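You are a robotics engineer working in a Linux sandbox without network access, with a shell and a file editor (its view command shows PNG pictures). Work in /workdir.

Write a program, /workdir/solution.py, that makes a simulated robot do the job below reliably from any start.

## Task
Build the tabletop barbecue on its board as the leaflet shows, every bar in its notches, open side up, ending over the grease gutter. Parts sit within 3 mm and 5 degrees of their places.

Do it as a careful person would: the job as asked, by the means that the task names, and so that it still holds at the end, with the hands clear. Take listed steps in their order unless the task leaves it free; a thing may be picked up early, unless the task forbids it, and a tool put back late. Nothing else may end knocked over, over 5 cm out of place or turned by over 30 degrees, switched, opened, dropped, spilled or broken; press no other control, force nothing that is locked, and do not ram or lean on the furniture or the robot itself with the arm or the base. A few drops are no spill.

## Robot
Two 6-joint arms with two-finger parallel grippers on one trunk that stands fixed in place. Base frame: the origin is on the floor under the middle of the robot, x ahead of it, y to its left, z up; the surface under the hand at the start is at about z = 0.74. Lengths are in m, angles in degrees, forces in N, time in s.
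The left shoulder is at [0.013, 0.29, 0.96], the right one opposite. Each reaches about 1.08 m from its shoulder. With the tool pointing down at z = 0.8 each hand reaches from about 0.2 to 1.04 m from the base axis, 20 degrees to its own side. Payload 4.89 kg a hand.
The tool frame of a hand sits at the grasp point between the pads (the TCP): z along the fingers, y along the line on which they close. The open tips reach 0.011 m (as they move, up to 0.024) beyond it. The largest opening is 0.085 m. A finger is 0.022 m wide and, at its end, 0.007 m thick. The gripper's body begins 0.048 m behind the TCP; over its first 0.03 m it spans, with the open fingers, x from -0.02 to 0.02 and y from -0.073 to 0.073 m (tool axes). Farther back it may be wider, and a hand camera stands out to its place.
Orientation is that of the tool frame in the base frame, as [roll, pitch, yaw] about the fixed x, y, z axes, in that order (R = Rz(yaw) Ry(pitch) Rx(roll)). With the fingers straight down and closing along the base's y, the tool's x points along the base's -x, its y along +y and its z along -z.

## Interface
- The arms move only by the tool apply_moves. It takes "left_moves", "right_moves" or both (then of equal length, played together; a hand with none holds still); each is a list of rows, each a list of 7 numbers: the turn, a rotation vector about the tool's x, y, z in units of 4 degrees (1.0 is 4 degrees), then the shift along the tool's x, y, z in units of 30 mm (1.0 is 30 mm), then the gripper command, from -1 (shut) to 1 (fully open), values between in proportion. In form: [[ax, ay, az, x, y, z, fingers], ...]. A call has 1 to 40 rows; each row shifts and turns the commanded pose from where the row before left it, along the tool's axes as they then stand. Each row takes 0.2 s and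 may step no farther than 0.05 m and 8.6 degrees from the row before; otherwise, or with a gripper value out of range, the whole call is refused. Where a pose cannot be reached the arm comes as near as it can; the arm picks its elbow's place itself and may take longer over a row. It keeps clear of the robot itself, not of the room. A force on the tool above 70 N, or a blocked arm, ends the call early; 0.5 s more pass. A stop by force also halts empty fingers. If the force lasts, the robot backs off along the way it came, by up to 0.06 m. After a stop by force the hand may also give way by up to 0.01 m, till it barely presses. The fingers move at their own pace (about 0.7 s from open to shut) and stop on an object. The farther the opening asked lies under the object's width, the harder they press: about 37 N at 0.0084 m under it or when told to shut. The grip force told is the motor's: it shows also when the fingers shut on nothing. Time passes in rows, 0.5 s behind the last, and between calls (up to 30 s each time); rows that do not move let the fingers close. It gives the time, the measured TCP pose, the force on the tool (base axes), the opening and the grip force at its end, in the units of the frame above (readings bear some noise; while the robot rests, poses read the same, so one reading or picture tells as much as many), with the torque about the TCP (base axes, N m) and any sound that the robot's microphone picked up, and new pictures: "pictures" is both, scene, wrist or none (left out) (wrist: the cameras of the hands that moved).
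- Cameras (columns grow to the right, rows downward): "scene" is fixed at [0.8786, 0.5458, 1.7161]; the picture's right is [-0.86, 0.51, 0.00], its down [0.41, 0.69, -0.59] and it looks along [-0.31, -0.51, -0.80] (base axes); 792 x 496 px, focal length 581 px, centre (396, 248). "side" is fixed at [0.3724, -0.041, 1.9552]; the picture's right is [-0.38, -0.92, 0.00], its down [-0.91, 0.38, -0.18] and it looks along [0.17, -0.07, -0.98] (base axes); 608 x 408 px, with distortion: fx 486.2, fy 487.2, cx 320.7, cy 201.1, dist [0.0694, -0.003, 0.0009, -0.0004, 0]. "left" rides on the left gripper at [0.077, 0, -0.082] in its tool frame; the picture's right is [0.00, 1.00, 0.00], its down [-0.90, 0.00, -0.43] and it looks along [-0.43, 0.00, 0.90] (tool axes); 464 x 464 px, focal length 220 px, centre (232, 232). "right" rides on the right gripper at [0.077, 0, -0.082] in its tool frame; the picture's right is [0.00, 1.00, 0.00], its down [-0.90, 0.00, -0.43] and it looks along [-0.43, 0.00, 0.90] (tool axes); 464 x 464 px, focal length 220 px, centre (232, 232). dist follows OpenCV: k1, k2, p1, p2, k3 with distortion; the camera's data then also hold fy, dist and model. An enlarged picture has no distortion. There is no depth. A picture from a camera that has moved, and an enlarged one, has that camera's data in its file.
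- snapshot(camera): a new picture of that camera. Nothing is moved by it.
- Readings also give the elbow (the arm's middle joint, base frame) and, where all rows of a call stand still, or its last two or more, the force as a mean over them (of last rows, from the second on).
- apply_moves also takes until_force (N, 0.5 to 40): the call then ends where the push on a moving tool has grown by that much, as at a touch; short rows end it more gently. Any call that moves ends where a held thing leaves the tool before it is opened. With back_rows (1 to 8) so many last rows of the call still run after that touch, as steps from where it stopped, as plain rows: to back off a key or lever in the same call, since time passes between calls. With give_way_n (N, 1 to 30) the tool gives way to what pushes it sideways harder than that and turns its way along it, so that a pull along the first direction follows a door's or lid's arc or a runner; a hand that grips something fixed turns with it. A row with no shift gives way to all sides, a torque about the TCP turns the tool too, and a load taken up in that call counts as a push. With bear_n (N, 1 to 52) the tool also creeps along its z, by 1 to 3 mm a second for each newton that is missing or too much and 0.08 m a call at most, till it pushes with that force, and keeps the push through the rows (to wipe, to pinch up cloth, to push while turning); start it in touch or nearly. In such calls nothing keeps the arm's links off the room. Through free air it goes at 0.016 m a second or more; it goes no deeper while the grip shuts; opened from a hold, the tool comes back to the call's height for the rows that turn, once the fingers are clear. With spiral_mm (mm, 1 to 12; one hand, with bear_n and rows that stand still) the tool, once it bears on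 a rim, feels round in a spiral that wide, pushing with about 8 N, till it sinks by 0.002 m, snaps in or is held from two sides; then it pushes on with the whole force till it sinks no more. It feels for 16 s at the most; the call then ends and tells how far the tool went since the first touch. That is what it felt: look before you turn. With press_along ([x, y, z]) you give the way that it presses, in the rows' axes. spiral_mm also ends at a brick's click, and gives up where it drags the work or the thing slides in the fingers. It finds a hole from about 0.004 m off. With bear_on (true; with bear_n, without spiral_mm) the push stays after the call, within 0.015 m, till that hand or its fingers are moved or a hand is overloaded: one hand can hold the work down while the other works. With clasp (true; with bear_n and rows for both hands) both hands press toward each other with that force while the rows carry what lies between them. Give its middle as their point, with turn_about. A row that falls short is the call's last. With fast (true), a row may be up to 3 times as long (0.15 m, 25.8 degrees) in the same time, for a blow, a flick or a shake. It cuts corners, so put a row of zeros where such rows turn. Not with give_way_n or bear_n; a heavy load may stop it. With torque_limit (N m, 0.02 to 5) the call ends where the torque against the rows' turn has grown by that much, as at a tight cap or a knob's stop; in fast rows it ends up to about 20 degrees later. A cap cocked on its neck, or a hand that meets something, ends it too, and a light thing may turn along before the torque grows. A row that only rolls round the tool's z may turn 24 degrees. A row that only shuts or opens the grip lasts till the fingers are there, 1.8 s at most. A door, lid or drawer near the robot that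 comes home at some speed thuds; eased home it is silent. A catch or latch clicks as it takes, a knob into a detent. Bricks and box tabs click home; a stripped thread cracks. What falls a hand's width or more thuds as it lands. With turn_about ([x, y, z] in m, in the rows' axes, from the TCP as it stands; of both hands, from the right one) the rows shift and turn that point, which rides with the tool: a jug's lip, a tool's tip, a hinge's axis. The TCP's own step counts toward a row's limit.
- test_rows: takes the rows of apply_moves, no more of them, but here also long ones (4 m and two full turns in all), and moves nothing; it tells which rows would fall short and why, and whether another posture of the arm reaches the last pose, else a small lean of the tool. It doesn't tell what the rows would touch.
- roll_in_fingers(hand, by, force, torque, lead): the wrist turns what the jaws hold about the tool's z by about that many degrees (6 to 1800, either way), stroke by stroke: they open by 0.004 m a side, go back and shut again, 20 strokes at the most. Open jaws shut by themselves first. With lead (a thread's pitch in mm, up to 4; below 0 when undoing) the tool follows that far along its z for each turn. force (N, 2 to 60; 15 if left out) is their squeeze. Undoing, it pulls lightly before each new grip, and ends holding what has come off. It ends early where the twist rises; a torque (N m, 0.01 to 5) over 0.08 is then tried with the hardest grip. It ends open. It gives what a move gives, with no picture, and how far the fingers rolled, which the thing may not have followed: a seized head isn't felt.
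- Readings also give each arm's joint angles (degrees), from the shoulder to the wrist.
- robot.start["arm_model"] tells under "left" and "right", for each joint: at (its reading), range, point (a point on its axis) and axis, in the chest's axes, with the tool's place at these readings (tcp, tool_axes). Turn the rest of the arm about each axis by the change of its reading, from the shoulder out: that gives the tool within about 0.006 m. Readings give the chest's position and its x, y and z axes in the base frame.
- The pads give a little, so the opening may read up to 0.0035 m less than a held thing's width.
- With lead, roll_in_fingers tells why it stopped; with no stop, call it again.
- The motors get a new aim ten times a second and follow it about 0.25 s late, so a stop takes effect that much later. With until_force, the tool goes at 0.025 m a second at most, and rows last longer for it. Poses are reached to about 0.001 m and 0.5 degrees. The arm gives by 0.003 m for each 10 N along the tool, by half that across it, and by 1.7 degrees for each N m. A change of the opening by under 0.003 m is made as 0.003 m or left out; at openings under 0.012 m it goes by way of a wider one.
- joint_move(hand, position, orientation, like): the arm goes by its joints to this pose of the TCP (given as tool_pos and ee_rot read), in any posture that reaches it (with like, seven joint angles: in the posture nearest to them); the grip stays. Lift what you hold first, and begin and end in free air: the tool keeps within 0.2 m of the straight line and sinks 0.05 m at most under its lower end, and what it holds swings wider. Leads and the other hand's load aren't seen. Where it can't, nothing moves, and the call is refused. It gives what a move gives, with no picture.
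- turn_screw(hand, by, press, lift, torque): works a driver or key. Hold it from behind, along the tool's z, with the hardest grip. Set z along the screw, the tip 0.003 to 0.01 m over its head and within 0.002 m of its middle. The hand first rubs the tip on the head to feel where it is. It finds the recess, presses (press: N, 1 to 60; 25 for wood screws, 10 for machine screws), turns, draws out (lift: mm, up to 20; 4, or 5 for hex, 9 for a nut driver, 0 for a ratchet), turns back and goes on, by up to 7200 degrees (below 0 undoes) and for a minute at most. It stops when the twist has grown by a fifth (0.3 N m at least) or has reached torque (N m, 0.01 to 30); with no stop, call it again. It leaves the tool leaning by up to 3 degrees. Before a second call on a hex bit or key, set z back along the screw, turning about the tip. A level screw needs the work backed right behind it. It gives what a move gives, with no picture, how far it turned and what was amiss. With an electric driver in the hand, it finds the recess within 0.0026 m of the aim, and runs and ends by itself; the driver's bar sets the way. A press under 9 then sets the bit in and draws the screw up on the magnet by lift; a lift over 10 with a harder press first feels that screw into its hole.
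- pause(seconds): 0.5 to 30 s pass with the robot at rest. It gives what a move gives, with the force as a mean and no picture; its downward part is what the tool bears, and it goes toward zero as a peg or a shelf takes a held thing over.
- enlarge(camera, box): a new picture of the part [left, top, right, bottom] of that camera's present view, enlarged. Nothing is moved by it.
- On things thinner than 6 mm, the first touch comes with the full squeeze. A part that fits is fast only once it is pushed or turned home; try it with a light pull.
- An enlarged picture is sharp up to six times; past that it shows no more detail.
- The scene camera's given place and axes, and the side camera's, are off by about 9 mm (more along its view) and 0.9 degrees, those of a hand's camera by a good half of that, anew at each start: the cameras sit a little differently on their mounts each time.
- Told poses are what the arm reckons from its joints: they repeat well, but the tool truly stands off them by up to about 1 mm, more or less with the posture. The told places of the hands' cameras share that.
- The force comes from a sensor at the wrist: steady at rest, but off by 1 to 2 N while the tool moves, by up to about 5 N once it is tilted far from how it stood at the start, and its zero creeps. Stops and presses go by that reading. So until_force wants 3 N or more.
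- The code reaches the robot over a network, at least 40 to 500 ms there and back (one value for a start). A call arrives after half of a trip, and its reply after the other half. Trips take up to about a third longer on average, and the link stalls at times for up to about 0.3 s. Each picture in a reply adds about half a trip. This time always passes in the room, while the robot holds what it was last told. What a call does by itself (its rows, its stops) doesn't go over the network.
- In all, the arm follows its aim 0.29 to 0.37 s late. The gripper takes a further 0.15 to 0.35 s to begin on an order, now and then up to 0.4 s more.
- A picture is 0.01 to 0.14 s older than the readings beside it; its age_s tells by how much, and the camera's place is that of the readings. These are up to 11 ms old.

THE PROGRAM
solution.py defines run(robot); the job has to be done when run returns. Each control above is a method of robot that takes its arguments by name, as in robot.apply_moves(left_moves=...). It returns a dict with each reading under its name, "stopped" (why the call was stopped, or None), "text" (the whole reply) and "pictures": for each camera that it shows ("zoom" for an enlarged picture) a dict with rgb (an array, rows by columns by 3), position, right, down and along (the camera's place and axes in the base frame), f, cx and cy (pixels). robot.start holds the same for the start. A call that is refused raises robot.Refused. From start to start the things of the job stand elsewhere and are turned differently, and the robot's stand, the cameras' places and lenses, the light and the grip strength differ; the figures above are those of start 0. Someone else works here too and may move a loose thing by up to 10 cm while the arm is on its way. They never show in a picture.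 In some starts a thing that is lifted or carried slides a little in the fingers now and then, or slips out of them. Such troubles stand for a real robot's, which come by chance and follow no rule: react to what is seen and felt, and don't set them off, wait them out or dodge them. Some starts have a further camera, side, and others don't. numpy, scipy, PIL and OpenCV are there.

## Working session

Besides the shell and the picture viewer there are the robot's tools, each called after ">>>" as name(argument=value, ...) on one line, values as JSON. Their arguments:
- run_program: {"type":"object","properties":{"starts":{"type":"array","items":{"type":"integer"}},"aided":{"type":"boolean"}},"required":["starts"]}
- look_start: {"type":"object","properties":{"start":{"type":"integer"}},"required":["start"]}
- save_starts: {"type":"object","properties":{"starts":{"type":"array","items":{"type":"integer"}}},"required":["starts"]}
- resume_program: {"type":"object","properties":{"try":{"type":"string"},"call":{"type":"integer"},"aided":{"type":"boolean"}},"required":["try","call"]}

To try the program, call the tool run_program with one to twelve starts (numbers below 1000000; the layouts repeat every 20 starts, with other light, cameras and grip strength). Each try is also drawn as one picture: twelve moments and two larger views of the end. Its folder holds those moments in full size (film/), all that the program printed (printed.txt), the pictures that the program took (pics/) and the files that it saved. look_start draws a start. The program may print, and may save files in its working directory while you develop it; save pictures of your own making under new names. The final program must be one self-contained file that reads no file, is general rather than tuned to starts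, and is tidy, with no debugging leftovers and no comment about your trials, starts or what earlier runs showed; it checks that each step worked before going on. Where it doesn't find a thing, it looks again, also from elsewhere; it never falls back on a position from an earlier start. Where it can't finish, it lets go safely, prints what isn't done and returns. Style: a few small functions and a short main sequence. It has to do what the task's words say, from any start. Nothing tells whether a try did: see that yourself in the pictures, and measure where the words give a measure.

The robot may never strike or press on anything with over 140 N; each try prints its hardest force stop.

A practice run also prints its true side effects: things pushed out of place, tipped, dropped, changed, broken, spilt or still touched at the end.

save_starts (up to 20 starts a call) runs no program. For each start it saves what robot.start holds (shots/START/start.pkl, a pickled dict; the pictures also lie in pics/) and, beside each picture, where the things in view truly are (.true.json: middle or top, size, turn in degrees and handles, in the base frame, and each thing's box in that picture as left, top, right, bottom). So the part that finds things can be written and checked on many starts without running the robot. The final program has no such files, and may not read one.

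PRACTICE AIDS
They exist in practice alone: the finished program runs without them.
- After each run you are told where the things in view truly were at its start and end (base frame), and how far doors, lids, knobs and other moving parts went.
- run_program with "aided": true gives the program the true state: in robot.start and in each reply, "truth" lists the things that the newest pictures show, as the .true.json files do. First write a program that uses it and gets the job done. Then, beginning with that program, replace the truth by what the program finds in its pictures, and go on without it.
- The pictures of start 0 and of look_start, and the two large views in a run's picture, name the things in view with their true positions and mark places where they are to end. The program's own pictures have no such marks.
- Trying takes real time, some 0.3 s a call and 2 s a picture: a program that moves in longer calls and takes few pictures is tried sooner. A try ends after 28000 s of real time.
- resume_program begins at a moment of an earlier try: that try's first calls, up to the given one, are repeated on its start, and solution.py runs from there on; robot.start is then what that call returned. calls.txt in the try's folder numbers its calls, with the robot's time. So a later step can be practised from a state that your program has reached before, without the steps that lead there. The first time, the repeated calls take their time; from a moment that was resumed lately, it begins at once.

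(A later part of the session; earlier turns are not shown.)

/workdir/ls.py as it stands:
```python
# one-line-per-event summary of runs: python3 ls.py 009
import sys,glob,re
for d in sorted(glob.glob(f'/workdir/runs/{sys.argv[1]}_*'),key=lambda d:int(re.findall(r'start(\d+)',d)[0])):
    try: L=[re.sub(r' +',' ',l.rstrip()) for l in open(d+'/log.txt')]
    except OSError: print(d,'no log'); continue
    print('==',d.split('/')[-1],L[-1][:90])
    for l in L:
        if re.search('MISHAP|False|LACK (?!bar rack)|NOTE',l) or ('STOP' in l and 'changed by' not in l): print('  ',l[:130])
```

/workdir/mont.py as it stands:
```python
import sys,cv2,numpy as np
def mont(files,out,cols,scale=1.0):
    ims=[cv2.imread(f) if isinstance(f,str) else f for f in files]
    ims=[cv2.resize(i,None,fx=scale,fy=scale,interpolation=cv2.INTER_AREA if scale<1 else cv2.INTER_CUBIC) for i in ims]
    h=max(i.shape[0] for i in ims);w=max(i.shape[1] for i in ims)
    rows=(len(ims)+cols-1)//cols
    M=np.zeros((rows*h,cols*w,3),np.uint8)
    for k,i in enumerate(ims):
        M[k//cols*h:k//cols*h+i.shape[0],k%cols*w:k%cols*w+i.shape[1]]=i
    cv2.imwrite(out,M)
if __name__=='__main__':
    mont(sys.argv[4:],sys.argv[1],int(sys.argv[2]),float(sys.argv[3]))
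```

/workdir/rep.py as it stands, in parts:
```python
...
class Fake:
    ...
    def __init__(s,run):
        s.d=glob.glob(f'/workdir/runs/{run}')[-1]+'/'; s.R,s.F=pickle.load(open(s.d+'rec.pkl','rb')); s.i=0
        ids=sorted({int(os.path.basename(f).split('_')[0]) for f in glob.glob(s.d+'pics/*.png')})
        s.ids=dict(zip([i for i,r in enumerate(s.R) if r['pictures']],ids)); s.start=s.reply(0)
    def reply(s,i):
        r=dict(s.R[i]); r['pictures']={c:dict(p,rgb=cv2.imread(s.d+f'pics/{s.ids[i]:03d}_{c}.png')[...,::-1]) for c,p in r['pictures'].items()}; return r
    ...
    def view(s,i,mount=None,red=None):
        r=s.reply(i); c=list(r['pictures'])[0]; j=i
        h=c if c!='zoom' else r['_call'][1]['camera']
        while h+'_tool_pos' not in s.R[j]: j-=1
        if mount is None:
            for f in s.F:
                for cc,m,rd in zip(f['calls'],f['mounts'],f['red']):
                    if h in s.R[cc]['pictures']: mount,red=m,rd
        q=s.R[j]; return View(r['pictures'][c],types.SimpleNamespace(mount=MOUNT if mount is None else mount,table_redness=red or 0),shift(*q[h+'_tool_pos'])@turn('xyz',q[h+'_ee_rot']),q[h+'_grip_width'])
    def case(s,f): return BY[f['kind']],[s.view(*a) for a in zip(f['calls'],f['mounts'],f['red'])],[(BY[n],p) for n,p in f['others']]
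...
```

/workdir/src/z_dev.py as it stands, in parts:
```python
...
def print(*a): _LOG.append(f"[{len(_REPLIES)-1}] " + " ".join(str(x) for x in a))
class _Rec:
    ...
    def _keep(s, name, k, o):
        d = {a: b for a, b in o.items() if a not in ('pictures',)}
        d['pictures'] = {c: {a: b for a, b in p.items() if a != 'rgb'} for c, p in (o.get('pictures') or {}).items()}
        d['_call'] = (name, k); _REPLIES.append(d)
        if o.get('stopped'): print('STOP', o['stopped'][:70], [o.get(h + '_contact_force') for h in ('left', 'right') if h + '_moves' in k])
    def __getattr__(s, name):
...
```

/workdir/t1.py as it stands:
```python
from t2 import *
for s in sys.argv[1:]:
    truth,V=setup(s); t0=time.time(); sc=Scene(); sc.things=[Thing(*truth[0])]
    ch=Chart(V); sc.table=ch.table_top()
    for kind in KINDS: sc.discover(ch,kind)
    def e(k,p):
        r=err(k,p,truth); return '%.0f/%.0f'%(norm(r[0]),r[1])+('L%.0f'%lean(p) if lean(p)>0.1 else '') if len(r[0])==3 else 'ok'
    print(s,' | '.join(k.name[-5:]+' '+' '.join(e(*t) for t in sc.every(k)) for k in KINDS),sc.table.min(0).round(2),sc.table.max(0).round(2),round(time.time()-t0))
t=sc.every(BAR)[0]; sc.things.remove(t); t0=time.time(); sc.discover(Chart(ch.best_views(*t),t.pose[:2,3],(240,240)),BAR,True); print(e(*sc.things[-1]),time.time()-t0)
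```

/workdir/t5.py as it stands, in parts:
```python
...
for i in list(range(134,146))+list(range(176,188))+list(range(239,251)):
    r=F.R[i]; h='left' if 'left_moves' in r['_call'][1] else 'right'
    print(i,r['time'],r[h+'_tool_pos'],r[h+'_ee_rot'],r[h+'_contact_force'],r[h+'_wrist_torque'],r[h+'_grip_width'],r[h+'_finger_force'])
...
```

>>> run_program(starts=[1,2,3,4,5,6,7,8,9,10,16,17], aided=true)

```text
start 1: the program ran to its end; ended at 630 s after 227 calls; force stops 0; side effects: none; picture: runs/009_start1/film.png
truly, at the start (base frame, m): grill board middle [0.521, 0.014, 0.752], turned -92.0 degrees; grill leg middle [0.875, 0.383, 0.781], turned -119.0 degrees; grill leg middle [0.852, 0.341, 0.781], turned -119.0 degrees; grill leg middle [0.828, 0.299, 0.781], turned -119.0 degrees; grill leg middle [0.805, 0.257, 0.781], turned -119.0 degrees; black firebox middle [0.464, 0.331, 0.769], turned -168.0 degrees; coal grate middle [0.743, 0.093, 0.759], turned -94.0 degrees; notched rail middle [0.601, -0.464, 0.769], turned 7.0 degrees; notched rail middle [0.607, -0.507, 0.769], turned 7.0 degrees; grill bar middle [0.725, -0.208, 0.759], turned -89.0 degrees; grill bar middle [0.645, -0.246, 0.76], turned -90.0 degrees; grill bar middle [0.491, -0.281, 0.748], turned 18.0 degrees; grill bar middle [0.645, -0.318, 0.76], turned -90.0 degrees; grill bar middle [0.619, -0.594, 0.748], turned -104.0 degrees; grill bar middle [0.645, -0.39, 0.76], turned -90.0 degrees; copper grease gutter middle [0.814, -0.397, 0.75], turned 100.0 degrees
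truly, at the end (base frame, m): grill board middle [0.521, 0.014, 0.752], turned -92.0 degrees; grill leg middle [0.464, 0.142, 0.785], turned -152.0 degrees; grill leg middle [0.585, 0.138, 0.785], turned -122.0 degrees; grill leg middle [0.456, -0.109, 0.785], turned -152.0 degrees; grill leg middle [0.577, -0.113, 0.785], turned -152.0 degrees; black firebox middle [0.535, 0.013, 0.835], turned 88.0 degrees; coal grate middle [0.519, 0.015, 0.829], turned -92.0 degrees; notched rail middle [0.572, 0.012, 0.857], turned 88.0 degrees; notched rail middle [0.467, 0.015, 0.861], turned 88.0 degrees; grill bar middle [0.528, -0.005, 0.877], turned -91.0 degrees; grill bar middle [0.525, -0.077, 0.877], turned -92.0 degrees; grill bar middle [0.526, -0.04, 0.877], turned 88.0 degrees; grill bar middle [0.528, 0.032, 0.877], turned -92.0 degrees; grill bar middle [0.53, 0.104, 0.877], turned -92.0 degrees; grill bar middle [0.529, 0.067, 0.877], turned -92.0 degrees; copper grease gutter middle [0.615, 0.011, 0.842], turned -92.0 degrees
calls 228 cpu 40

start 2: the program ran to its end; ended at 637 s after 260 calls; force stops 0; side effects: none; picture: runs/009_start2/film.png
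truly, at the start (base frame, m): grill board middle [0.558, 0.009, 0.752], turned -89.0 degrees; grill leg middle [0.795, 0.344, 0.781], turned -106.0 degrees; grill leg middle [0.781, 0.298, 0.781], turned -106.0 degrees; grill leg middle [0.768, 0.252, 0.781], turned -106.0 degrees; grill leg middle [0.754, 0.206, 0.781], turned -106.0 degrees; black firebox middle [0.529, 0.347, 0.769], turned -97.0 degrees; coal grate middle [0.765, 0.0, 0.759], turned -90.0 degrees; notched rail middle [0.691, -0.463, 0.769], turned -1.0 degrees; notched rail middle [0.69, -0.507, 0.769], turned -1.0 degrees; grill bar middle [0.604, -0.203, 0.76], turned -99.0 degrees; grill bar middle [0.598, -0.238, 0.76], turned -99.0 degrees; grill bar middle [0.593, -0.274, 0.76], turned -99.0 degrees; grill bar middle [0.588, -0.309, 0.76], turned -99.0 degrees; grill bar middle [0.582, -0.345, 0.76], turned -99.0 degrees; grill bar middle [0.627, -0.593, 0.748], turned -63.0 degrees; copper grease gutter middle [0.841, -0.268, 0.75], turned 21.0 degrees
truly, at the end (base frame, m): grill board middle [0.558, 0.009, 0.752], turned -89.0 degrees; grill leg middle [0.496, 0.134, 0.785], turned -147.0 degrees; grill leg middle [0.615, 0.137, 0.785], turned -148.0 degrees; grill leg middle [0.502, -0.118, 0.785], turned -167.0 degrees; grill leg middle [0.621, -0.115, 0.785], turned -156.0 degrees; black firebox middle [0.574, 0.009, 0.835], turned 91.0 degrees; coal grate middle [0.557, 0.009, 0.829], turned -89.0 degrees; notched rail middle [0.61, 0.009, 0.857], turned 91.0 degrees; notched rail middle [0.506, 0.007, 0.861], turned 91.0 degrees; grill bar middle [0.568, -0.082, 0.877], turned -89.0 degrees; grill bar middle [0.567, -0.046, 0.877], turned -89.0 degrees; grill bar middle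 [0.566, -0.01, 0.877], turned -89.0 degrees; grill bar middle [0.566, 0.027, 0.877], turned -89.0 degrees; grill bar middle [0.564, 0.062, 0.877], turned -89.0 degrees; grill bar middle [0.565, 0.099, 0.877], turned -89.0 degrees; copper grease gutter middle [0.654, 0.01, 0.842], turned 91.0 degrees
calls 261 cpu 42

start 3: the program ran to its end; ended at 619 s after 228 calls; force stops 0; side effects: none; picture: runs/009_start3/film.png
truly, at the start (base frame, m): grill board middle [0.641, -0.11, 0.752], turned -99.0 degrees; grill leg middle [0.832, 0.281, 0.781], turned -72.0 degrees; grill leg middle [0.846, 0.236, 0.781], turned -72.0 degrees; grill leg middle [0.861, 0.19, 0.781], turned -72.0 degrees; grill leg middle [0.876, 0.144, 0.781], turned -72.0 degrees; black firebox middle [0.613, 0.238, 0.769], turned -175.0 degrees; coal grate middle [0.865, -0.1, 0.759], turned -90.0 degrees; notched rail middle [0.701, -0.592, 0.769], turned 30.0 degrees; notched rail middle [0.723, -0.63, 0.769], turned 30.0 degrees; grill bar middle [0.727, -0.311, 0.76], turned -89.0 degrees; grill bar middle [0.728, -0.347, 0.76], turned -89.0 degrees; grill bar middle [0.728, -0.383, 0.76], turned -89.0 degrees; grill bar middle [0.728, -0.419, 0.76], turned -89.0 degrees; grill bar middle [0.729, -0.455, 0.76], turned -89.0 degrees; grill bar middle [0.729, -0.491, 0.76], turned -89.0 degrees; copper grease gutter middle [0.885, -0.431, 0.75], turned -73.0 degrees
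truly, at the end (base frame, m): grill board middle [0.641, -0.11, 0.752], turned -99.0 degrees; grill leg middle [0.602, 0.024, 0.785], turned -99.0 degrees; grill leg middle [0.72, 0.005, 0.785], turned -68.0 degrees; grill leg middle [0.562, -0.225, 0.785], turned -99.0 degrees; grill leg middle [0.68, -0.244, 0.785], turned -99.0 degrees; black firebox middle [0.656, -0.113, 0.835], turned 81.0 degrees; coal grate middle [0.64, -0.111, 0.829], turned -99.0 degrees; notched rail middle [0.692, -0.12, 0.857], turned 81.0 degrees; notched rail middle [0.589, -0.102, 0.861], turned 81.0 degrees; grill bar middle [0.634, -0.201, 0.877], turned -100.0 degrees; grill bar middle [0.64, -0.165, 0.877], turned -99.0 degrees; grill bar middle [0.645, -0.129, 0.877], turned -100.0 degrees; grill bar middle [0.651, -0.094, 0.877], turned -100.0 degrees; grill bar middle [0.657, -0.059, 0.877], turned -100.0 degrees; grill bar middle [0.662, -0.023, 0.877], turned -99.0 degrees; copper grease gutter middle [0.736, -0.125, 0.842], turned 81.0 degrees
calls 229 cpu 40

start 4: the program ran to its end; ended at 504 s after 166 calls; force stops 0; side effects: none; picture: runs/009_start4/film.png
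truly, at the start (base frame, m): grill board middle [0.499, 0.01, 0.752], turned 175.0 degrees; grill leg middle [0.798, 0.359, 0.781], turned -95.0 degrees; grill leg middle [0.793, 0.311, 0.781], turned -95.0 degrees; grill leg middle [0.789, 0.263, 0.781], turned -95.0 degrees; grill leg middle [0.784, 0.215, 0.781], turned -95.0 degrees; black firebox middle [0.554, 0.281, 0.769], turned -170.0 degrees; coal grate middle [0.76, 0.008, 0.759], turned -88.0 degrees; notched rail middle [0.575, -0.518, 0.769], turned 31.0 degrees; notched rail middle [0.597, -0.556, 0.769], turned 31.0 degrees; grill bar middle [0.649, -0.195, 0.76], turned -92.0 degrees; grill bar middle [0.648, -0.231, 0.76], turned -92.0 degrees; grill bar middle [0.5, -0.238, 0.748], turned -165.0 degrees; grill bar middle [0.645, -0.303, 0.76], turned -92.0 degrees; grill bar middle [0.644, -0.339, 0.76], turned -92.0 degrees; grill bar middle [0.642, -0.375, 0.76], turned -92.0 degrees; copper grease gutter middle [0.817, -0.301, 0.75], turned -84.0 degrees
truly, at the end (base frame, m): grill board middle [0.5, 0.009, 0.752], turned 175.0 degrees; grill leg middle [0.365, -0.038, 0.786], turned -114.0 degrees; grill leg middle [0.38, 0.08, 0.785], turned -155.0 degrees; grill leg middle [0.62, -0.065, 0.786], turned -143.0 degrees; grill leg middle [0.63, 0.061, 0.786], turned -171.0 degrees; black firebox middle [0.507, 0.031, 0.831], turned -179.0 degrees; coal grate middle [0.51, 0.014, 0.819], turned -179.0 degrees; notched rail middle [0.575, -0.518, 0.769], turned 31.0 degrees; notched rail middle [0.597, -0.556, 0.769], turned 31.0 degrees; grill bar middle [0.649, -0.195, 0.76], turned -92.0 degrees; grill bar middle [0.648, -0.231, 0.76], turned -92.0 degrees; grill bar middle [0.5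, -0.238, 0.748], turned -165.0 degrees; grill bar middle [0.645, -0.303, 0.76], turned -92.0 degrees; grill bar middle [0.644, -0.339, 0.76], turned -92.0 degrees; grill bar middle [0.642, -0.375, 0.76], turned -92.0 degrees; copper grease gutter middle [0.502, 0.106, 0.868], turned -179.0 degrees
ine 976, in do
    raise Mishap("gave up")
<run_path>.Mishap: gave up

calls 167 cpu 52

start 5: the program ran to its end; ended at 655 s after 227 calls; force stops 0; side effects: none; picture: runs/009_start5/film.png
truly, at the start (base frame, m): grill board middle [0.503, 0.088, 0.752], turned -87.0 degrees; grill leg middle [0.787, 0.394, 0.781], turned -79.0 degrees; grill leg middle [0.796, 0.347, 0.781], turned -79.0 degrees; grill leg middle [0.806, 0.3, 0.781], turned -79.0 degrees; grill leg middle [0.815, 0.253, 0.781], turned -79.0 degrees; black firebox middle [0.598, 0.472, 0.769], turned -93.0 degrees; coal grate middle [0.746, 0.051, 0.759], turned -87.0 degrees; notched rail middle [0.548, -0.395, 0.769], turned 7.0 degrees; notched rail middle [0.553, -0.438, 0.769], turned 7.0 degrees; grill bar middle [0.611, -0.116, 0.76], turned -93.0 degrees; grill bar middle [0.609, -0.152, 0.76], turned -93.0 degrees; grill bar middle [0.607, -0.188, 0.76], turned -93.0 degrees; grill bar middle [0.605, -0.224, 0.76], turned -93.0 degrees; grill bar middle [0.603, -0.26, 0.76], turned -93.0 degrees; grill bar middle [0.601, -0.296, 0.76], turned -93.0 degrees; copper grease gutter middle [0.786, -0.197, 0.75], turned -98.0 degrees
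truly, at the end (base frame, m): grill board middle [0.503, 0.088, 0.752], turned -87.0 degrees; grill leg middle [0.437, 0.211, 0.785], turned -87.0 degrees; grill leg middle [0.556, 0.217, 0.785], turned -57.0 degrees; grill leg middle [0.449, -0.041, 0.785], turned -87.0 degrees; grill leg middle [0.569, -0.035, 0.785], turned -87.0 degrees; black firebox middle [0.518, 0.088, 0.835], turned 93.0 degrees; coal grate middle [0.503, 0.088, 0.829], turned -87.0 degrees; notched rail middle [0.555, 0.091, 0.857], turned 93.0 degrees; notched rail middle [0.451, 0.085, 0.861], turned 93.0 degrees; grill bar middle [0.515, -0.002, 0.877], turned -87.0 degrees; grill bar middle [0.513, 0.035, 0.877], turned -87.0 degrees; grill bar middle [0.512, 0.07, 0.877], turned -87.0 degrees; grill bar middle [0.51, 0.106, 0.877], turned -87.0 degrees; grill bar middle [0.508, 0.142, 0.877], turned -87.0 degrees; grill bar middle [0.506, 0.179, 0.877], turned -87.0 degrees; copper grease gutter middle [0.599, 0.093, 0.842], turned -87.0 degrees
calls 228 cpu 41

start 6: the program ran to its end; ended at 478 s after 161 calls; force stops 0; side effects: none; picture: runs/009_start6/film.png
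truly, at the start (base frame, m): grill board middle [0.573, 0.139, 0.752], turned -93.0 degrees; grill leg middle [0.861, 0.49, 0.781], turned -68.0 degrees; grill leg middle [0.879, 0.445, 0.781], turned -68.0 degrees; grill leg middle [0.897, 0.4, 0.781], turned -68.0 degrees; grill leg middle [0.915, 0.356, 0.781], turned -68.0 degrees; black firebox middle [0.627, 0.484, 0.769], turned -8.0 degrees; coal grate middle [0.787, 0.116, 0.759], turned -92.0 degrees; notched rail middle [0.562, -0.376, 0.769], turned -13.0 degrees; notched rail middle [0.552, -0.419, 0.769], turned -13.0 degrees; grill bar middle [0.667, -0.116, 0.76], turned -55.0 degrees; grill bar middle [0.688, -0.145, 0.76], turned -55.0 degrees; grill bar middle [0.709, -0.175, 0.76], turned -55.0 degrees; grill bar middle [0.73, -0.204, 0.76], turned -55.0 degrees; grill bar middle [0.751, -0.234, 0.76], turned -55.0 degrees; grill bar middle [0.771, -0.263, 0.76], turned -55.0 degrees; copper grease gutter middle [0.947, -0.258, 0.75], turned 107.0 degrees
truly, at the end (base frame, m): grill board middle [0.573, 0.139, 0.752], turned -93.0 degrees; grill leg middle [0.519, 0.268, 0.785], turned -93.0 degrees; grill leg middle [0.64, 0.261, 0.785], turned -63.0 degrees; grill leg middle [0.507, 0.016, 0.785], turned -93.0 degrees; grill leg middle [0.627, 0.01, 0.785], turned -93.0 degrees; black firebox middle [0.558, 0.14, 0.835], turned -93.0 degrees; coal grate middle [0.572, 0.139, 0.829], turned -93.0 degrees; notched rail middle [0.521, 0.141, 0.857], turned 87.0 degrees; notched rail middle [0.625, 0.135, 0.861], turned 87.0 degrees; grill bar middle [0.667, -0.116, 0.76], turned -55.0 degrees; grill bar middle [0.688, -0.145, 0.76], turned -55.0 degrees; grill bar middle [0.709, -0.175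, 0.76], turned -55.0 degrees; grill bar middle [0.73, -0.204, 0.76], turned -55.0 degrees; grill bar middle [0.751, -0.234, 0.76], turned -55.0 degrees; grill bar middle [0.771, -0.263, 0.76], turned -55.0 degrees; copper grease gutter middle [0.478, 0.143, 0.842], turned 87.0 degrees
ine 976, in do
    raise Mishap("gave up")
<run_path>.Mishap: gave up

calls 162 cpu 53

start 7: the program ran to its end; ended at 553 s after 206 calls; force stops 0; side effects: none; picture: runs/009_start7/film.png
truly, at the start (base frame, m): grill board middle [0.538, 0.086, 0.752], turned -12.0 degrees; grill leg middle [0.763, 0.432, 0.781], turned -87.0 degrees; grill leg middle [0.766, 0.384, 0.781], turned -87.0 degrees; grill leg middle [0.768, 0.337, 0.781], turned -87.0 degrees; grill leg middle [0.771, 0.289, 0.781], turned -87.0 degrees; black firebox middle [0.557, 0.425, 0.769], turned -169.0 degrees; coal grate middle [0.814, 0.058, 0.759], turned -92.0 degrees; notched rail middle [0.658, -0.427, 0.769], turned 12.0 degrees; notched rail middle [0.667, -0.47, 0.769], turned 12.0 degrees; grill bar middle [0.719, -0.165, 0.76], turned -85.0 degrees; grill bar middle [0.736, -0.104, 0.748], turned 93.0 degrees; grill bar middle [0.725, -0.237, 0.76], turned -85.0 degrees; grill bar middle [0.729, -0.273, 0.76], turned -85.0 degrees; grill bar middle [0.732, -0.308, 0.76], turned -85.0 degrees; grill bar middle [0.556, -0.248, 0.748], turned -9.0 degrees; copper grease gutter middle [0.896, -0.319, 0.75], turned -98.0 degrees
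truly, at the end (base frame, m): grill board middle [0.538, 0.086, 0.752], turned -12.0 degrees; grill leg middle [0.402, 0.054, 0.785], turned -133.0 degrees; grill leg middle [0.427, 0.172, 0.785], turned -132.0 degrees; grill leg middle [0.648, 0.0, 0.785], turned -133.0 degrees; grill leg middle [0.674, 0.117, 0.785], turned -72.0 degrees; black firebox middle [0.541, 0.1, 0.835], turned 168.0 degrees; coal grate middle [0.538, 0.085, 0.829], turned -12.0 degrees; notched rail middle [0.548, 0.136, 0.857], turned -12.0 degrees; notched rail middle [0.526, 0.034, 0.861], turned -12.0 degrees; grill bar middle [0.592, 0.081, 0.877], turned -12.0 degrees; grill bar middle [0.627, 0.073, 0.877], turned 168.0 degrees; grill bar middle [0.725, -0.237, 0.76], turned -85.0 degrees; grill bar middle [0.729, -0.273, 0.76], turned -85.0 degrees; grill bar middle [0.732, -0.308, 0.76], turned -85.0 degrees; grill bar middle [0.557, 0.089, 0.877], turned -12.0 degrees; copper grease gutter middle [0.558, 0.18, 0.842], turned 167.0 degrees
ine 976, in do
    raise Mishap("gave up")
<run_path>.Mishap: gave up

calls 207 cpu 53

start 8: the program ran to its end; ended at 638 s after 227 calls; force stops 0; side effects: none; picture: runs/009_start8/film.png
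truly, at the start (base frame, m): grill board middle [0.449, 0.054, 0.752], turned 5.0 degrees; grill leg middle [0.794, 0.431, 0.781], turned -81.0 degrees; grill leg middle [0.801, 0.384, 0.781], turned -81.0 degrees; grill leg middle [0.809, 0.336, 0.781], turned -81.0 degrees; grill leg middle [0.816, 0.289, 0.781], turned -81.0 degrees; black firebox middle [0.572, 0.376, 0.769], turned 143.0 degrees; coal grate middle [0.727, 0.008, 0.759], turned -94.0 degrees; notched rail middle [0.609, -0.435, 0.769], turned 13.0 degrees; notched rail middle [0.62, -0.478, 0.769], turned 13.0 degrees; grill bar middle [0.631, -0.15, 0.76], turned -94.0 degrees; grill bar middle [0.629, -0.186, 0.76], turned -94.0 degrees; grill bar middle [0.579, -0.578, 0.748], turned 75.0 degrees; grill bar middle [0.625, -0.258, 0.76], turned -94.0 degrees; grill bar middle [0.623, -0.294, 0.76], turned -94.0 degrees; grill bar middle [0.62, -0.329, 0.76], turned -94.0 degrees; copper grease gutter middle [0.893, -0.355, 0.75], turned -106.0 degrees
truly, at the end (base frame, m): grill board middle [0.449, 0.054, 0.752], turned 5.0 degrees; grill leg middle [0.57, 0.124, 0.785], turned -115.0 degrees; grill leg middle [0.58, 0.005, 0.785], turned -85.0 degrees; grill leg middle [0.319, 0.103, 0.785], turned -80.0 degrees; grill leg middle [0.328, -0.016, 0.785], turned -115.0 degrees; black firebox middle [0.447, 0.069, 0.835], turned -176.0 degrees; coal grate middle [0.448, 0.054, 0.829], turned -176.0 degrees; notched rail middle [0.444, 0.105, 0.857], turned 4.0 degrees; notched rail middle [0.452, 0.002, 0.861], turned 4.0 degrees; grill bar middle [0.537, 0.067, 0.877], turned 4.0 degrees; grill bar middle [0.501, 0.065, 0.877], turned 4.0 degrees; grill bar middle [0.358, 0.055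, 0.877], turned -176.0 degrees; grill bar middle [0.465, 0.063, 0.877], turned 4.0 degrees; grill bar middle [0.429, 0.06, 0.877], turned 4.0 degrees; grill bar middle [0.393, 0.057, 0.877], turned 4.0 degrees; copper grease gutter middle [0.441, 0.149, 0.842], turned -176.0 degrees
calls 228 cpu 40

start 9: the program ran to its end; ended at 684 s after 246 calls; force stops 0; side effects: none; picture: runs/009_start9/film.png
truly, at the start (base frame, m): grill board middle [0.499, 0.05, 0.752], turned -102.0 degrees; grill leg middle [0.693, 0.512, 0.781], turned -86.0 degrees; grill leg middle [0.696, 0.464, 0.781], turned -86.0 degrees; grill leg middle [0.699, 0.416, 0.781], turned -86.0 degrees; grill leg middle [0.702, 0.368, 0.781], turned -86.0 degrees; black firebox middle [0.53, 0.418, 0.769], turned -87.0 degrees; coal grate middle [0.749, 0.073, 0.759], turned -84.0 degrees; notched rail middle [0.63, -0.413, 0.769], turned 0.0 degrees; notched rail middle [0.63, -0.457, 0.769], turned 0.0 degrees; grill bar middle [0.631, -0.17, 0.76], turned -93.0 degrees; grill bar middle [0.629, -0.206, 0.76], turned -93.0 degrees; grill bar middle [0.502, -0.291, 0.748], turned 178.0 degrees; grill bar middle [0.625, -0.278, 0.76], turned -93.0 degrees; grill bar middle [0.623, -0.314, 0.76], turned -93.0 degrees; grill bar middle [0.609, -0.524, 0.748], turned -77.0 degrees; copper grease gutter middle [0.85, -0.298, 0.75], turned -126.0 degrees
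truly, at the end (base frame, m): grill board middle [0.499, 0.05, 0.752], turned -102.0 degrees; grill leg middle [0.467, 0.186, 0.785], turned -133.0 degrees; grill leg middle [0.413, -0.06, 0.785], turned -163.0 degrees; grill leg middle [0.53, -0.086, 0.785], turned -163.0 degrees; black firebox middle [0.484, 0.053, 0.835], turned -103.0 degrees; coal grate middle [0.498, 0.05, 0.829], turned -103.0 degrees; notched rail middle [0.448, 0.062, 0.857], turned 77.0 degrees; notched rail middle [0.549, 0.038, 0.861], turned 77.0 degrees; grill bar middle [0.509, 0.14, 0.877], turned -103.0 degrees; grill bar middle [0.502, 0.105, 0.877], turned -103.0 degrees; grill bar middle [0.494, 0.07, 0.877], turned 77.0 degrees; grill bar middle [0.486, 0.035, 0.877], turned -103.0 degrees; grill bar middle [0.479, 0.0, 0.877], turned -103.0 degrees; grill bar middle [0.47, -0.036, 0.877], turned -103.0 degrees; copper grease gutter middle [0.405, 0.071, 0.842], turned -102.0 degrees; bar holder middle [0.626, -0.26, 0.748], turned -93.0 degrees
calls 247 cpu 49

start 10: the program ran to its end; ended at 534 s after 196 calls; force stops 0; side effects: none; picture: runs/009_start10/film.png
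truly, at the start (base frame, m): grill board middle [0.561, 0.114, 0.752], turned -115.0 degrees; grill leg middle [0.954, 0.445, 0.781], turned -104.0 degrees; grill leg middle [0.942, 0.399, 0.781], turned -104.0 degrees; grill leg middle [0.93, 0.352, 0.781], turned -104.0 degrees; grill leg middle [0.919, 0.306, 0.781], turned -104.0 degrees; black firebox middle [0.701, 0.535, 0.769], turned -70.0 degrees; coal grate middle [0.836, 0.144, 0.759], turned -92.0 degrees; notched rail middle [0.766, -0.425, 0.769], turned 3.0 degrees; notched rail middle [0.768, -0.469, 0.769], turned 3.0 degrees; grill bar middle [0.77, -0.113, 0.76], turned -95.0 degrees; grill bar middle [0.767, -0.149, 0.76], turned -95.0 degrees; grill bar middle [0.764, -0.185, 0.76], turned -95.0 degrees; grill bar middle [0.761, -0.221, 0.76], turned -95.0 degrees; grill bar middle [0.758, -0.257, 0.76], turned -95.0 degrees; grill bar middle [0.604, -0.233, 0.748], turned 174.0 degrees; copper grease gutter middle [0.9, -0.274, 0.75], turned 95.0 degrees
truly, at the end (base frame, m): grill board middle [0.561, 0.114, 0.752], turned -115.0 degrees; grill leg middle [0.56, 0.253, 0.785], turned -115.0 degrees; grill leg middle [0.668, 0.203, 0.785], turned -116.0 degrees; grill leg middle [0.453, 0.025, 0.785], turned -145.0 degrees; grill leg middle [0.562, -0.025, 0.785], turned -145.0 degrees; black firebox middle [0.547, 0.12, 0.835], turned -115.0 degrees; coal grate middle [0.561, 0.115, 0.829], turned -115.0 degrees; notched rail middle [0.514, 0.137, 0.857], turned 65.0 degrees; notched rail middle [0.609, 0.092, 0.861], turned 65.0 degrees; grill bar middle [0.592, 0.199, 0.877], turned -115.0 degrees; grill bar middle [0.576, 0.167, 0.877], turned -115.0 degrees; grill bar middle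 [0.764, -0.185, 0.76], turned -95.0 degrees; grill bar middle [0.761, -0.221, 0.76], turned -95.0 degrees; grill bar middle [0.758, -0.257, 0.76], turned -95.0 degrees; grill bar middle [0.623, -0.235, 0.75], turned 175.0 degrees; copper grease gutter middle [0.475, 0.156, 0.842], turned 65.0 degrees
ine 976, in do
    raise Mishap("gave up")
<run_path>.Mishap: gave up

calls 197 cpu 51

start 16: the program ran to its end; ended at 604 s after 230 calls; force stops 0; side effects: none; picture: runs/009_start16/film.png
truly, at the start (base frame, m): grill board middle [0.545, 0.068, 0.752], turned -169.0 degrees; grill leg middle [0.768, 0.526, 0.781], turned -85.0 degrees; grill leg middle [0.773, 0.478, 0.781], turned -85.0 degrees; grill leg middle [0.777, 0.431, 0.781], turned -85.0 degrees; grill leg middle [0.781, 0.383, 0.781], turned -85.0 degrees; black firebox middle [0.523, 0.383, 0.769], turned -97.0 degrees; coal grate middle [0.816, 0.089, 0.759], turned -92.0 degrees; notched rail middle [0.548, -0.391, 0.769], turned -4.0 degrees; notched rail middle [0.545, -0.435, 0.769], turned -4.0 degrees; grill bar middle [0.704, -0.12, 0.76], turned -92.0 degrees; grill bar middle [0.703, -0.156, 0.76], turned -92.0 degrees; grill bar middle [0.702, -0.192, 0.76], turned -92.0 degrees; grill bar middle [0.7, -0.228, 0.76], turned -92.0 degrees; grill bar middle [0.699, -0.264, 0.76], turned -92.0 degrees; grill bar middle [0.698, -0.3, 0.76], turned -92.0 degrees; copper grease gutter middle [0.979, -0.243, 0.75], turned 60.0 degrees
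truly, at the end (base frame, m): grill board middle [0.545, 0.068, 0.752], turned -169.0 degrees; grill leg middle [0.656, 0.151, 0.785], turned -109.0 degrees; grill leg middle [0.679, 0.034, 0.785], turned -139.0 degrees; grill leg middle [0.409, 0.102, 0.785], turned -139.0 degrees; grill leg middle [0.432, -0.015, 0.785], turned -169.0 degrees; black firebox middle [0.541, 0.082, 0.835], turned -169.0 degrees; coal grate middle [0.543, 0.067, 0.829], turned -169.0 degrees; notched rail middle [0.533, 0.118, 0.857], turned 11.0 degrees; notched rail middle [0.553, 0.016, 0.861], turned 11.0 degrees; grill bar middle [0.63, 0.092, 0.877], turned 11.0 degrees; grill bar middle [0.595, 0.085, 0.877], turned 11.0 degrees; grill bar middle [0.559, 0.077, 0.877], turned 11.0 degrees; grill bar middle [0.524, 0.071, 0.877], turned 11.0 degrees; grill bar middle [0.488, 0.064, 0.877], turned 11.0 degrees; grill bar middle [0.454, 0.057, 0.877], turned 11.0 degrees; copper grease gutter middle [0.524, 0.162, 0.842], turned 11.0 degrees
calls 231 cpu 41

start 17: the program ran to its end; ended at 605 s after 233 calls; force stops 0; side effects: none; picture: runs/009_start17/film.png
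truly, at the start (base frame, m): grill board middle [0.558, 0.186, 0.752], turned 92.0 degrees; grill leg middle [0.814, 0.608, 0.781], turned -92.0 degrees; grill leg middle [0.813, 0.56, 0.781], turned -92.0 degrees; grill leg middle [0.811, 0.512, 0.781], turned -92.0 degrees; grill leg middle [0.81, 0.464, 0.781], turned -92.0 degrees; black firebox middle [0.589, 0.528, 0.769], turned -100.0 degrees; coal grate middle [0.769, 0.122, 0.759], turned -88.0 degrees; notched rail middle [0.583, -0.313, 0.769], turned -5.0 degrees; notched rail middle [0.58, -0.357, 0.769], turned -5.0 degrees; grill bar middle [0.909, -0.093, 0.748], turned 87.0 degrees; grill bar middle [0.695, -0.096, 0.76], turned -90.0 degrees; grill bar middle [0.758, -0.015, 0.748], turned -87.0 degrees; grill bar middle [0.695, -0.42, 0.748], turned -90.0 degrees; grill bar middle [0.695, -0.204, 0.76], turned -90.0 degrees; grill bar middle [0.517, -0.051, 0.748], turned 87.0 degrees; copper grease gutter middle [0.919, -0.22, 0.75], turned 28.0 degrees
truly, at the end (base frame, m): grill board middle [0.558, 0.186, 0.752], turned 92.0 degrees; grill leg middle [0.494, 0.311, 0.785], turned -118.0 degrees; grill leg middle [0.614, 0.314, 0.785], turned -118.0 degrees; grill leg middle [0.501, 0.059, 0.785], turned -153.0 degrees; grill leg middle [0.621, 0.062, 0.785], turned -149.0 degrees; black firebox middle [0.543, 0.186, 0.835], turned -88.0 degrees; coal grate middle [0.558, 0.186, 0.829], turned -88.0 degrees; notched rail middle [0.507, 0.184, 0.857], turned 92.0 degrees; notched rail middle [0.611, 0.187, 0.861], turned 92.0 degrees; grill bar middle [0.552, 0.131, 0.877], turned 91.0 degrees; grill bar middle [0.551, 0.203, 0.877], turned -88.0 degrees; grill bar middle [0.548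, 0.239, 0.877], turned -89.0 degrees; grill bar middle [0.553, 0.095, 0.877], turned -89.0 degrees; grill bar middle [0.551, 0.167, 0.877], turned -88.0 degrees; grill bar middle [0.548, 0.276, 0.877], turned 92.0 degrees; copper grease gutter middle [0.463, 0.184, 0.842], turned 92.0 degrees
calls 234 cpu 40
```

```bash
cd /workdir && python3 ls.py 009
```

```text
== 009_start1 [227] grill bar [0.4 0.4 1.1] 0.8
== 009_start2 [260] grill bar [ 0.2 0.3 -0.8] 0.4
== 009_start3 [228] grill bar [-0.5 -0.5 1. ] 0.8
== 009_start4 
   [70] STOP stopped in row 7 (left hand): the held thing left the tool; the comman [[0.3, -0.3, 0.0]]
   [70] MISHAP stopped in row 7 (left hand): the held thing left the tool; the commanded pose is now the measured one
   [78] fit leg False [0.16, 0.15] [-0. -0. 0.] [ 0. 0. -0.]
   [78] MISHAP the leg is not where it was
   [157] STOP stopped in row 5 (left hand): the held thing left the tool; the comman [[-0.8, -0.5, -0.4]]
   [157] MISHAP stopped in row 5 (left hand): the held thing left the tool; the commanded pose is now the measured one
   [162] MISHAP no way to grip the grease gutter
== 009_start5 [227] grill bar [-0.3 0. 0.6] 0.5
   [92] fit board False [0.87, 0.84] [-0. 0. 0.] [ 0. 0. -0.]
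== 009_start6 
   [148] MISHAP no way to grip the grill bar
   [153] MISHAP no way to grip the grill bar
   [157] MISHAP no way to grip the grill bar
== 009_start7 
   [188] MISHAP no way to grip the grill bar
   [193] MISHAP no way to grip the grill bar
   [201] fit grill bar False [0.0, 0.0] [ 0. -0. 0.] [0. 0. 0.]
   [201] MISHAP the grill bar is not where it was
== 009_start8 [227] grill bar [0.5 0.1 0.3] 0.2
== 009_start9 [246] grill bar [0.1 0.5 0. ] 0.3
   [89] STOP stopped in row 7 (left hand): the held thing left the tool; the comman [[0.5, -0.1, 0.0]]
   [89] MISHAP stopped in row 7 (left hand): the held thing left the tool; the commanded pose is now the measured one
== 009_start10 
   [183] STOP stopped in row 6 (right hand): the held thing left the tool; the comma [[-0.8, 0.0, -0.1]]
   [183] MISHAP stopped in row 6 (right hand): the held thing left the tool; the commanded pose is now the measured one
   [188] MISHAP no way to grip the grill bar
   [192] MISHAP no way to grip the grill bar
== 009_start16 [230] grill bar [-0.9 -0.1 1.8] 0.6
== 009_start17 [233] grill bar [-0.4 0. 1.5] 0.3
```

```bash
cd /workdir
sed 's/  */ /g' runs/009_start4/log.txt | awk -F'[][]' '$2>=60 && $2<=140' | grep -v "fit board" | cut -c1-125; for s in 2 3 16 17 9; do echo == $s; sed 's/  */ /g' runs/009_start$s/log.txt | grep -v -e "fit " -e found | cut -c1-60 | sed 's/stopped in row//; s/hand).*//' | tr '\n' ';' | sed 's/grill //g; s/notched //g; s/grease //g; s/coal //g'; echo; done 2>&1 | head -4
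```

```text
[60] fit leg HELD True [0.49] [0. 0.2 0. ] [ 0.1 -0. -0. ]
[65] fit leg True [0.62, 0.62] [-0.4 0.5 0.6] [-0.5 0.1 0. ]
[65] leg [0.3 0.4 1. ] 0.4
[67] fit leg True [0.48, 0.46] [0.7 0.2 0. ] [0. 0. 0.]
[70] STOP stopped in row 7 (left hand): the held thing left the tool; the comman [[0.3, -0.3, 0.0]]
[70] MISHAP stopped in row 7 (left hand): the held thing left the tool; the commanded pose is now the measured one
[75] fit leg holder True [0.66, 0.76, 0.68] [-2. 0.3 0. ] [ 0. 0. -0.1]
[75] found leg [0.701 0.061 0.766] -177 69 0.51
[78] fit leg False [0.16, 0.15] [-0. -0. 0.] [ 0. 0. -0.]
[78] MISHAP the leg is not where it was
[83] fit coal grate True [0.58, 0.6, 0.65] [0.1 0.5 0. ] [ 0. 0. -0.1]
[83] found leg [0.797 0.357 0.781] 84 0 0.48
[86] fit leg True [0.48, 0.44] [0.3 0.4 0. ] [0. 0. 0.]
[90] fit leg HELD True [0.44] [-0.1 0.4 -0. ] [ 0.1 -0. -0. ]
[92] fit leg HELD True [0.46] [-0.1 0.2 0. ] [ 0. -0. -0.]
[97] fit leg True [0.65, 0.64] [-0.6 0.4 0.8] [-0.1 0.3 0. ]
[97] leg [-0.8 0.1 0.7] 0.5
[100] fit firebox True [0.62, 0.73] [1.2 0.3 0. ] [ 0. 0. -0.1]
[104] fit firebox HELD True [0.73] [-0.5 -0. 0.2] [-0.2 0. 0. ]
[106] fit firebox HELD True [0.72] [-0. 0. 0.2] [-0.1 -0. 0. ]
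[111] fit firebox True [0.75, 0.71] [0.8 0.1 0.3] [ 0.2 0.2 -0.2]
[111] firebox [ 0. -0.2 0.6] 0.4
[114] fit coal grate True [0.66, 0.72] [0.3 0.4 0. ] [0. 0. 0.]
[118] fit coal grate HELD True [0.69] [ 0.1 0.1 -0. ] [ 0.1 -0. 0.2]
[118] fit firebox True [0.67] [-0.3 0.3 -0. ] [ 0. -0. -0.1]
[120] fit coal grate HELD True [0.71] [-0. 0.1 -0.1] [ 0.1 -0. 0.1]
[120] fit firebox True [0.62, 0.64] [0. 0. 0.] [ 0. -0. -0.1]
[125] fit firebox True [0.66, 0.74] [-0.1 -0.1 -0. ] [ 0. -0. -0.]
[125] fit coal grate True [0.73, 0.67] [ 0.3 -0.4 0.2] [-0.2 0.4 -0.1]
[125] coal grate [ 0.4 -1. 0.2] 0.4
[129] fit grease gutter True [0.77, 0.85] [-0.5 1.2 0. ] [ 0. 0. -0.1]
[133] fit grease gutter HELD True [0.74] [-0.7 0.2 0.1] [-0. -0. 0.1]
[133] fit firebox True [0.61] [-0. -0.7 0. ] [ 0. -0. -0.]
[135] fit grease gutter HELD True [0.74] [-0. 0.1 0. ] [-0. -0. -0.]
[135] fit firebox True [0.58, 0.55] [-0. -0.9 0. ] [-0. 0. 0.]
[137] STOP stopped in row 5 (right hand): the force on the tool changed by as muc [[0.2, -1.3, 0.9]]
[138] fit grease gutter HELD True [0.66] [-0.3 0.2 0.2] [-0. -0. 0.]
[138] fit firebox True [0.52, 0.51] [ 0.1 -0.1 0. ] [-0. 0. 0.]
[140] STOP stopped in row 4 (right hand): the force on the tool changed by as muc [[-0.4, -0.9, 1.0]]
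== 2
[39] leg [ 0.2 -0.2 -0.2] 0.2;[52] leg [-0.4 0.1 0.3] 0.2;[65] leg [0.3 0.2 0. ] 0.3;[78] leg [0.3 0.2 0.1] 0.4;[89] STOP  5 (left ;[92] STOP  4 (left ;[95] STOP  4 (left ;[98] STOP  5 (left ;[102] firebox [1. 1.5 2.8] 1.3;[112] STOP  5 (left ;[115] STOP  4 (left ;[118] STOP  5 (left ;[121] STOP  5 (left ;[125] firebox [0.1 1.2 1.8] 0.7;[139] grate [-0.9 0.8 -0.8] 0.6;[154] gutter [-0.2 0.1 -0.8] 0.4;[168] rail [-0.2 -0. -1.1] 0.7;[181] rail [-0.1 -0.2 -0.9] 0.9;[195] bar [-0.1 -0.1 -0.5] 0.2;[208] bar [ 0.1 -0.1 -0.9] 0.1;[221] bar [ 0.8 0.2 -0.7] 0.5;[234] bar [ 0.1 -0. -0.2] 0.5;[247] bar [ 0.6 -0.3 -1.4] 0.5;[260] bar [ 0.2 0.3 -0.8] 0.4;
== 3
[38] leg [-0.3 0.4 0.2] 0.1;[53] leg [ 0.2 -0.4 0.2] 0.2;[66] leg [ 0. -0.6 0. ] 0.5;[79] leg [-0.3 0.2 0.7] 0.4;[93] firebox [-0.2 -0.2 0.2] 0.5;[108] grate [0.2 0.5 0.2] 0.4;[122] gutter [-1.2 -0.4 0. ] 0.9;[136] rail [-0.3 0.1 -0.2] 0.3;[149] rail [ 0.5 -0.1 1. ] 0.5;[163] bar [ 0.1 0.2 -0.2] 1.2;[176] bar [-0.2 -0.1 -0.4] 0.7;[189] bar [-0.6 -0.3 0.8] 1.1;[202] bar [ 0.3 -0.2 0.6] 1.1;[215] bar [ 0.2 -0.3 0.2] 0.9;[228] bar [-0.5 -0.5 1. ] 0.8;
```

```bash
cd /workdir && cat > tr.py <<'EOF'
# python3 tr.py RUN FROM TO [name]: readings and truth
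from rep import *
from builtins import print
F=Fake(sys.argv[1]); last=None
for i in range(int(sys.argv[2]),min(len(F.R),int(sys.argv[3])+1)):
    r=F.R[i]; h='left' if 'left_moves' in r['_call'][1] else 'right'
    if h+'_tool_pos' not in r: continue
    T=[(t['name'][-4:],*[round(c*1000) for c in t['centre']],round(t['yaw']),t['tilt']) for t in r.get('truth') or [] if len(sys.argv)>4 and any(n in t['name'] for n in sys.argv[4].split(','))] if r['pictures'] else []
    print(i,h[0],*(np.array(r[h+'_tool_pos'])*1000).round(1),'F',*r[h+'_contact_force'],'w',r[h+'_grip_width']*1000,str(T).replace(', ',' ').replace("'","") if T and T!=last else ''); last=T or last
EOF
python3 tr.py 009_start4 103 111 firebox,leg;  python3 tr.py 009_start4 123 141 firebox; echo; python3 tr.py 009_start2 86 93 firebox,leg,board; cat > pic.py <<'EOF'
# python3 pic.py COLS RUN:CALL ... -> v/a.png
from rep import *
ims=[]
for a in sys.argv[2:]:
    r,cs=a.split(':'); F=Fake(r)
    for c in cs.split(','):
        im=list(F.reply(int(c))['pictures'].values())[0]['rgb'][...,::-1].copy(); cv2.putText(im,f'{r}:{c}',(5,455),0,0.6,(0,255,255),2); ims.append(im)
mont(ims,'v/a.png',int(sys.argv[1]))
EOF
python3 pic.py 3 009_start4:74,111,135,138 009_start2:101 009_start10:187
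```

```text
103 l 541.7 345.8 833.3 F -0.4 -0.6 -5.5 w 2.9 
104 l 506.4 90.5 902.2 F -0.5 -0.7 -4.8 w 2.9 [( leg 368 -39 785 -126 0) ( leg 380 81 785 -156 0) ( leg 619 -62 785 -155 0) ( leg 630 58 785 -156 0) (ebox 501 24 883 174 1)]
105 l 505.5 90.4 901.0 F -0.4 -0.2 -5.0 w 2.9 
106 l 506.7 91.3 873.1 F 0.6 -0.6 -5.8 w 2.9 [( leg 368 -39 785 -126 0) ( leg 380 81 785 -156 0) ( leg 619 -62 785 -155 0) ( leg 630 58 785 -156 0) (ebox 501 25 854 175 0)]
107 l 505.5 90.2 860.7 F -0.4 -0.3 -5.1 w 3.2 
108 l 506.6 90.8 854.7 F -1.4 -0.4 -3.8 w 2.9 
109 l 506.8 91.0 853.9 F -0.5 -1.2 -0.4 w 24.0 
110 l 506.7 90.7 899.3 F -0.2 -0.3 -0.5 w 24.0 [( leg 368 -39 785 -126 0) ( leg 380 81 785 -156 0) ( leg 619 -62 785 -156 0) ( leg 630 58 785 -156 0) (ebox 501 25 835 175 0)]
111 l 542.2 157.6 953.9 F -0.4 -0.9 -0.6 w 24.0 
123 l 500.0 8.7 853.6 F -0.5 -0.4 -1.0 w 36.0 
124 l 499.4 9.1 899.4 F -0.8 -0.5 -1.0 w 36.0 [(ebox 501 25 835 175 0)]
125 l 448.2 -47.4 954.1 F -0.4 -0.5 -0.4 w 36.0 
126 r 418.6 -579.1 1041.8 F 0.0 -0.4 0.0 w 13.899999999999999 
127 l 418.7 579.2 1041.5 F -0.4 -0.5 -0.7 w 36.0 
128 r 734.4 -279.8 872.2 F 0.2 -0.4 0.2 w 13.899999999999999 
129 r 808.0 -302.1 817.2 F -0.1 -0.1 0.2 w 13.899999999999999 
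130 r 806.3 -302.6 771.6 F 0.1 0.0 0.2 w 13.899999999999999 
131 r 806.3 -302.6 771.6 F -0.1 -0.3 0.3 w 2.9 
132 r 806.0 -302.4 816.4 F 0.2 0.0 -1.5 w 2.9 
133 r 509.6 115.9 931.6 F 0.0 -0.5 -0.6 w 2.9 
134 r 509.2 117.3 931.4 F 0.0 -0.4 -0.8 w 2.9 
135 r 509.5 117.3 902.6 F 0.1 -0.3 -0.9 w 2.9 
136 r 509.9 117.3 869.9 F 0.2 -0.3 -0.7 w 2.9 
137 r 509.1 118.3 867.1 F 0.2 -1.3 0.9 w 3.2 
138 r 509.1 118.1 903.1 F -0.1 -0.7 -1.2 w 2.9 
139 r 509.5 118.4 869.7 F 0.0 -0.2 -0.4 w 2.9 
140 r 509.3 118.1 869.0 F -0.4 -0.9 1.0 w 2.9 
141 r 509.0 118.2 903.0 F 0.2 -0.3 -1.1 w 2.9 

86 l 477.5 5.3 896.3 F 0.2 0.2 -4.7 w 3.2 
87 l 477.5 4.9 866.7 F 0.5 0.2 -5.3 w 3.2 [(oard 558 9 752 -89 0) ( leg 496 134 785 -149 0) ( leg 616 136 785 -149 0) ( leg 501 -118 785 -149 0) ( leg 621 -115 785 -149 0) (ebox 574 8 846 91 3)]
88 l 478.0 6.8 856.1 F 0.1 0.3 -2.8 w 2.8 
89 l 477.8 6.8 854.4 F 0.2 0.2 -2.2 w 2.8 
90 l 477.7 7.1 867.2 F 0.6 0.1 -5.8 w 3.2 [(oard 558 9 752 -89 0) ( leg 496 134 785 -149 0) ( leg 616 136 785 -149 0) ( leg 501 -118 785 -149 0) ( leg 620 -115 785 -149 2) (ebox 573 9 844 91 3)]
91 l 477.3 7.7 855.9 F 1.3 0.5 -2.8 w 2.8 
92 l 477.4 7.5 854.9 F 0.4 0.3 -2.3 w 2.8 
93 l 477.6 8.4 866.5 F 0.4 0.3 -5.6 w 3.2 [(oard 558 9 752 -89 0) ( leg 496 134 785 -149 0) ( leg 616 136 785 -149 0) ( leg 501 -118 785 -149 0) ( leg 621 -115 785 -149 1) (ebox 573 10 844 91 2)]
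```

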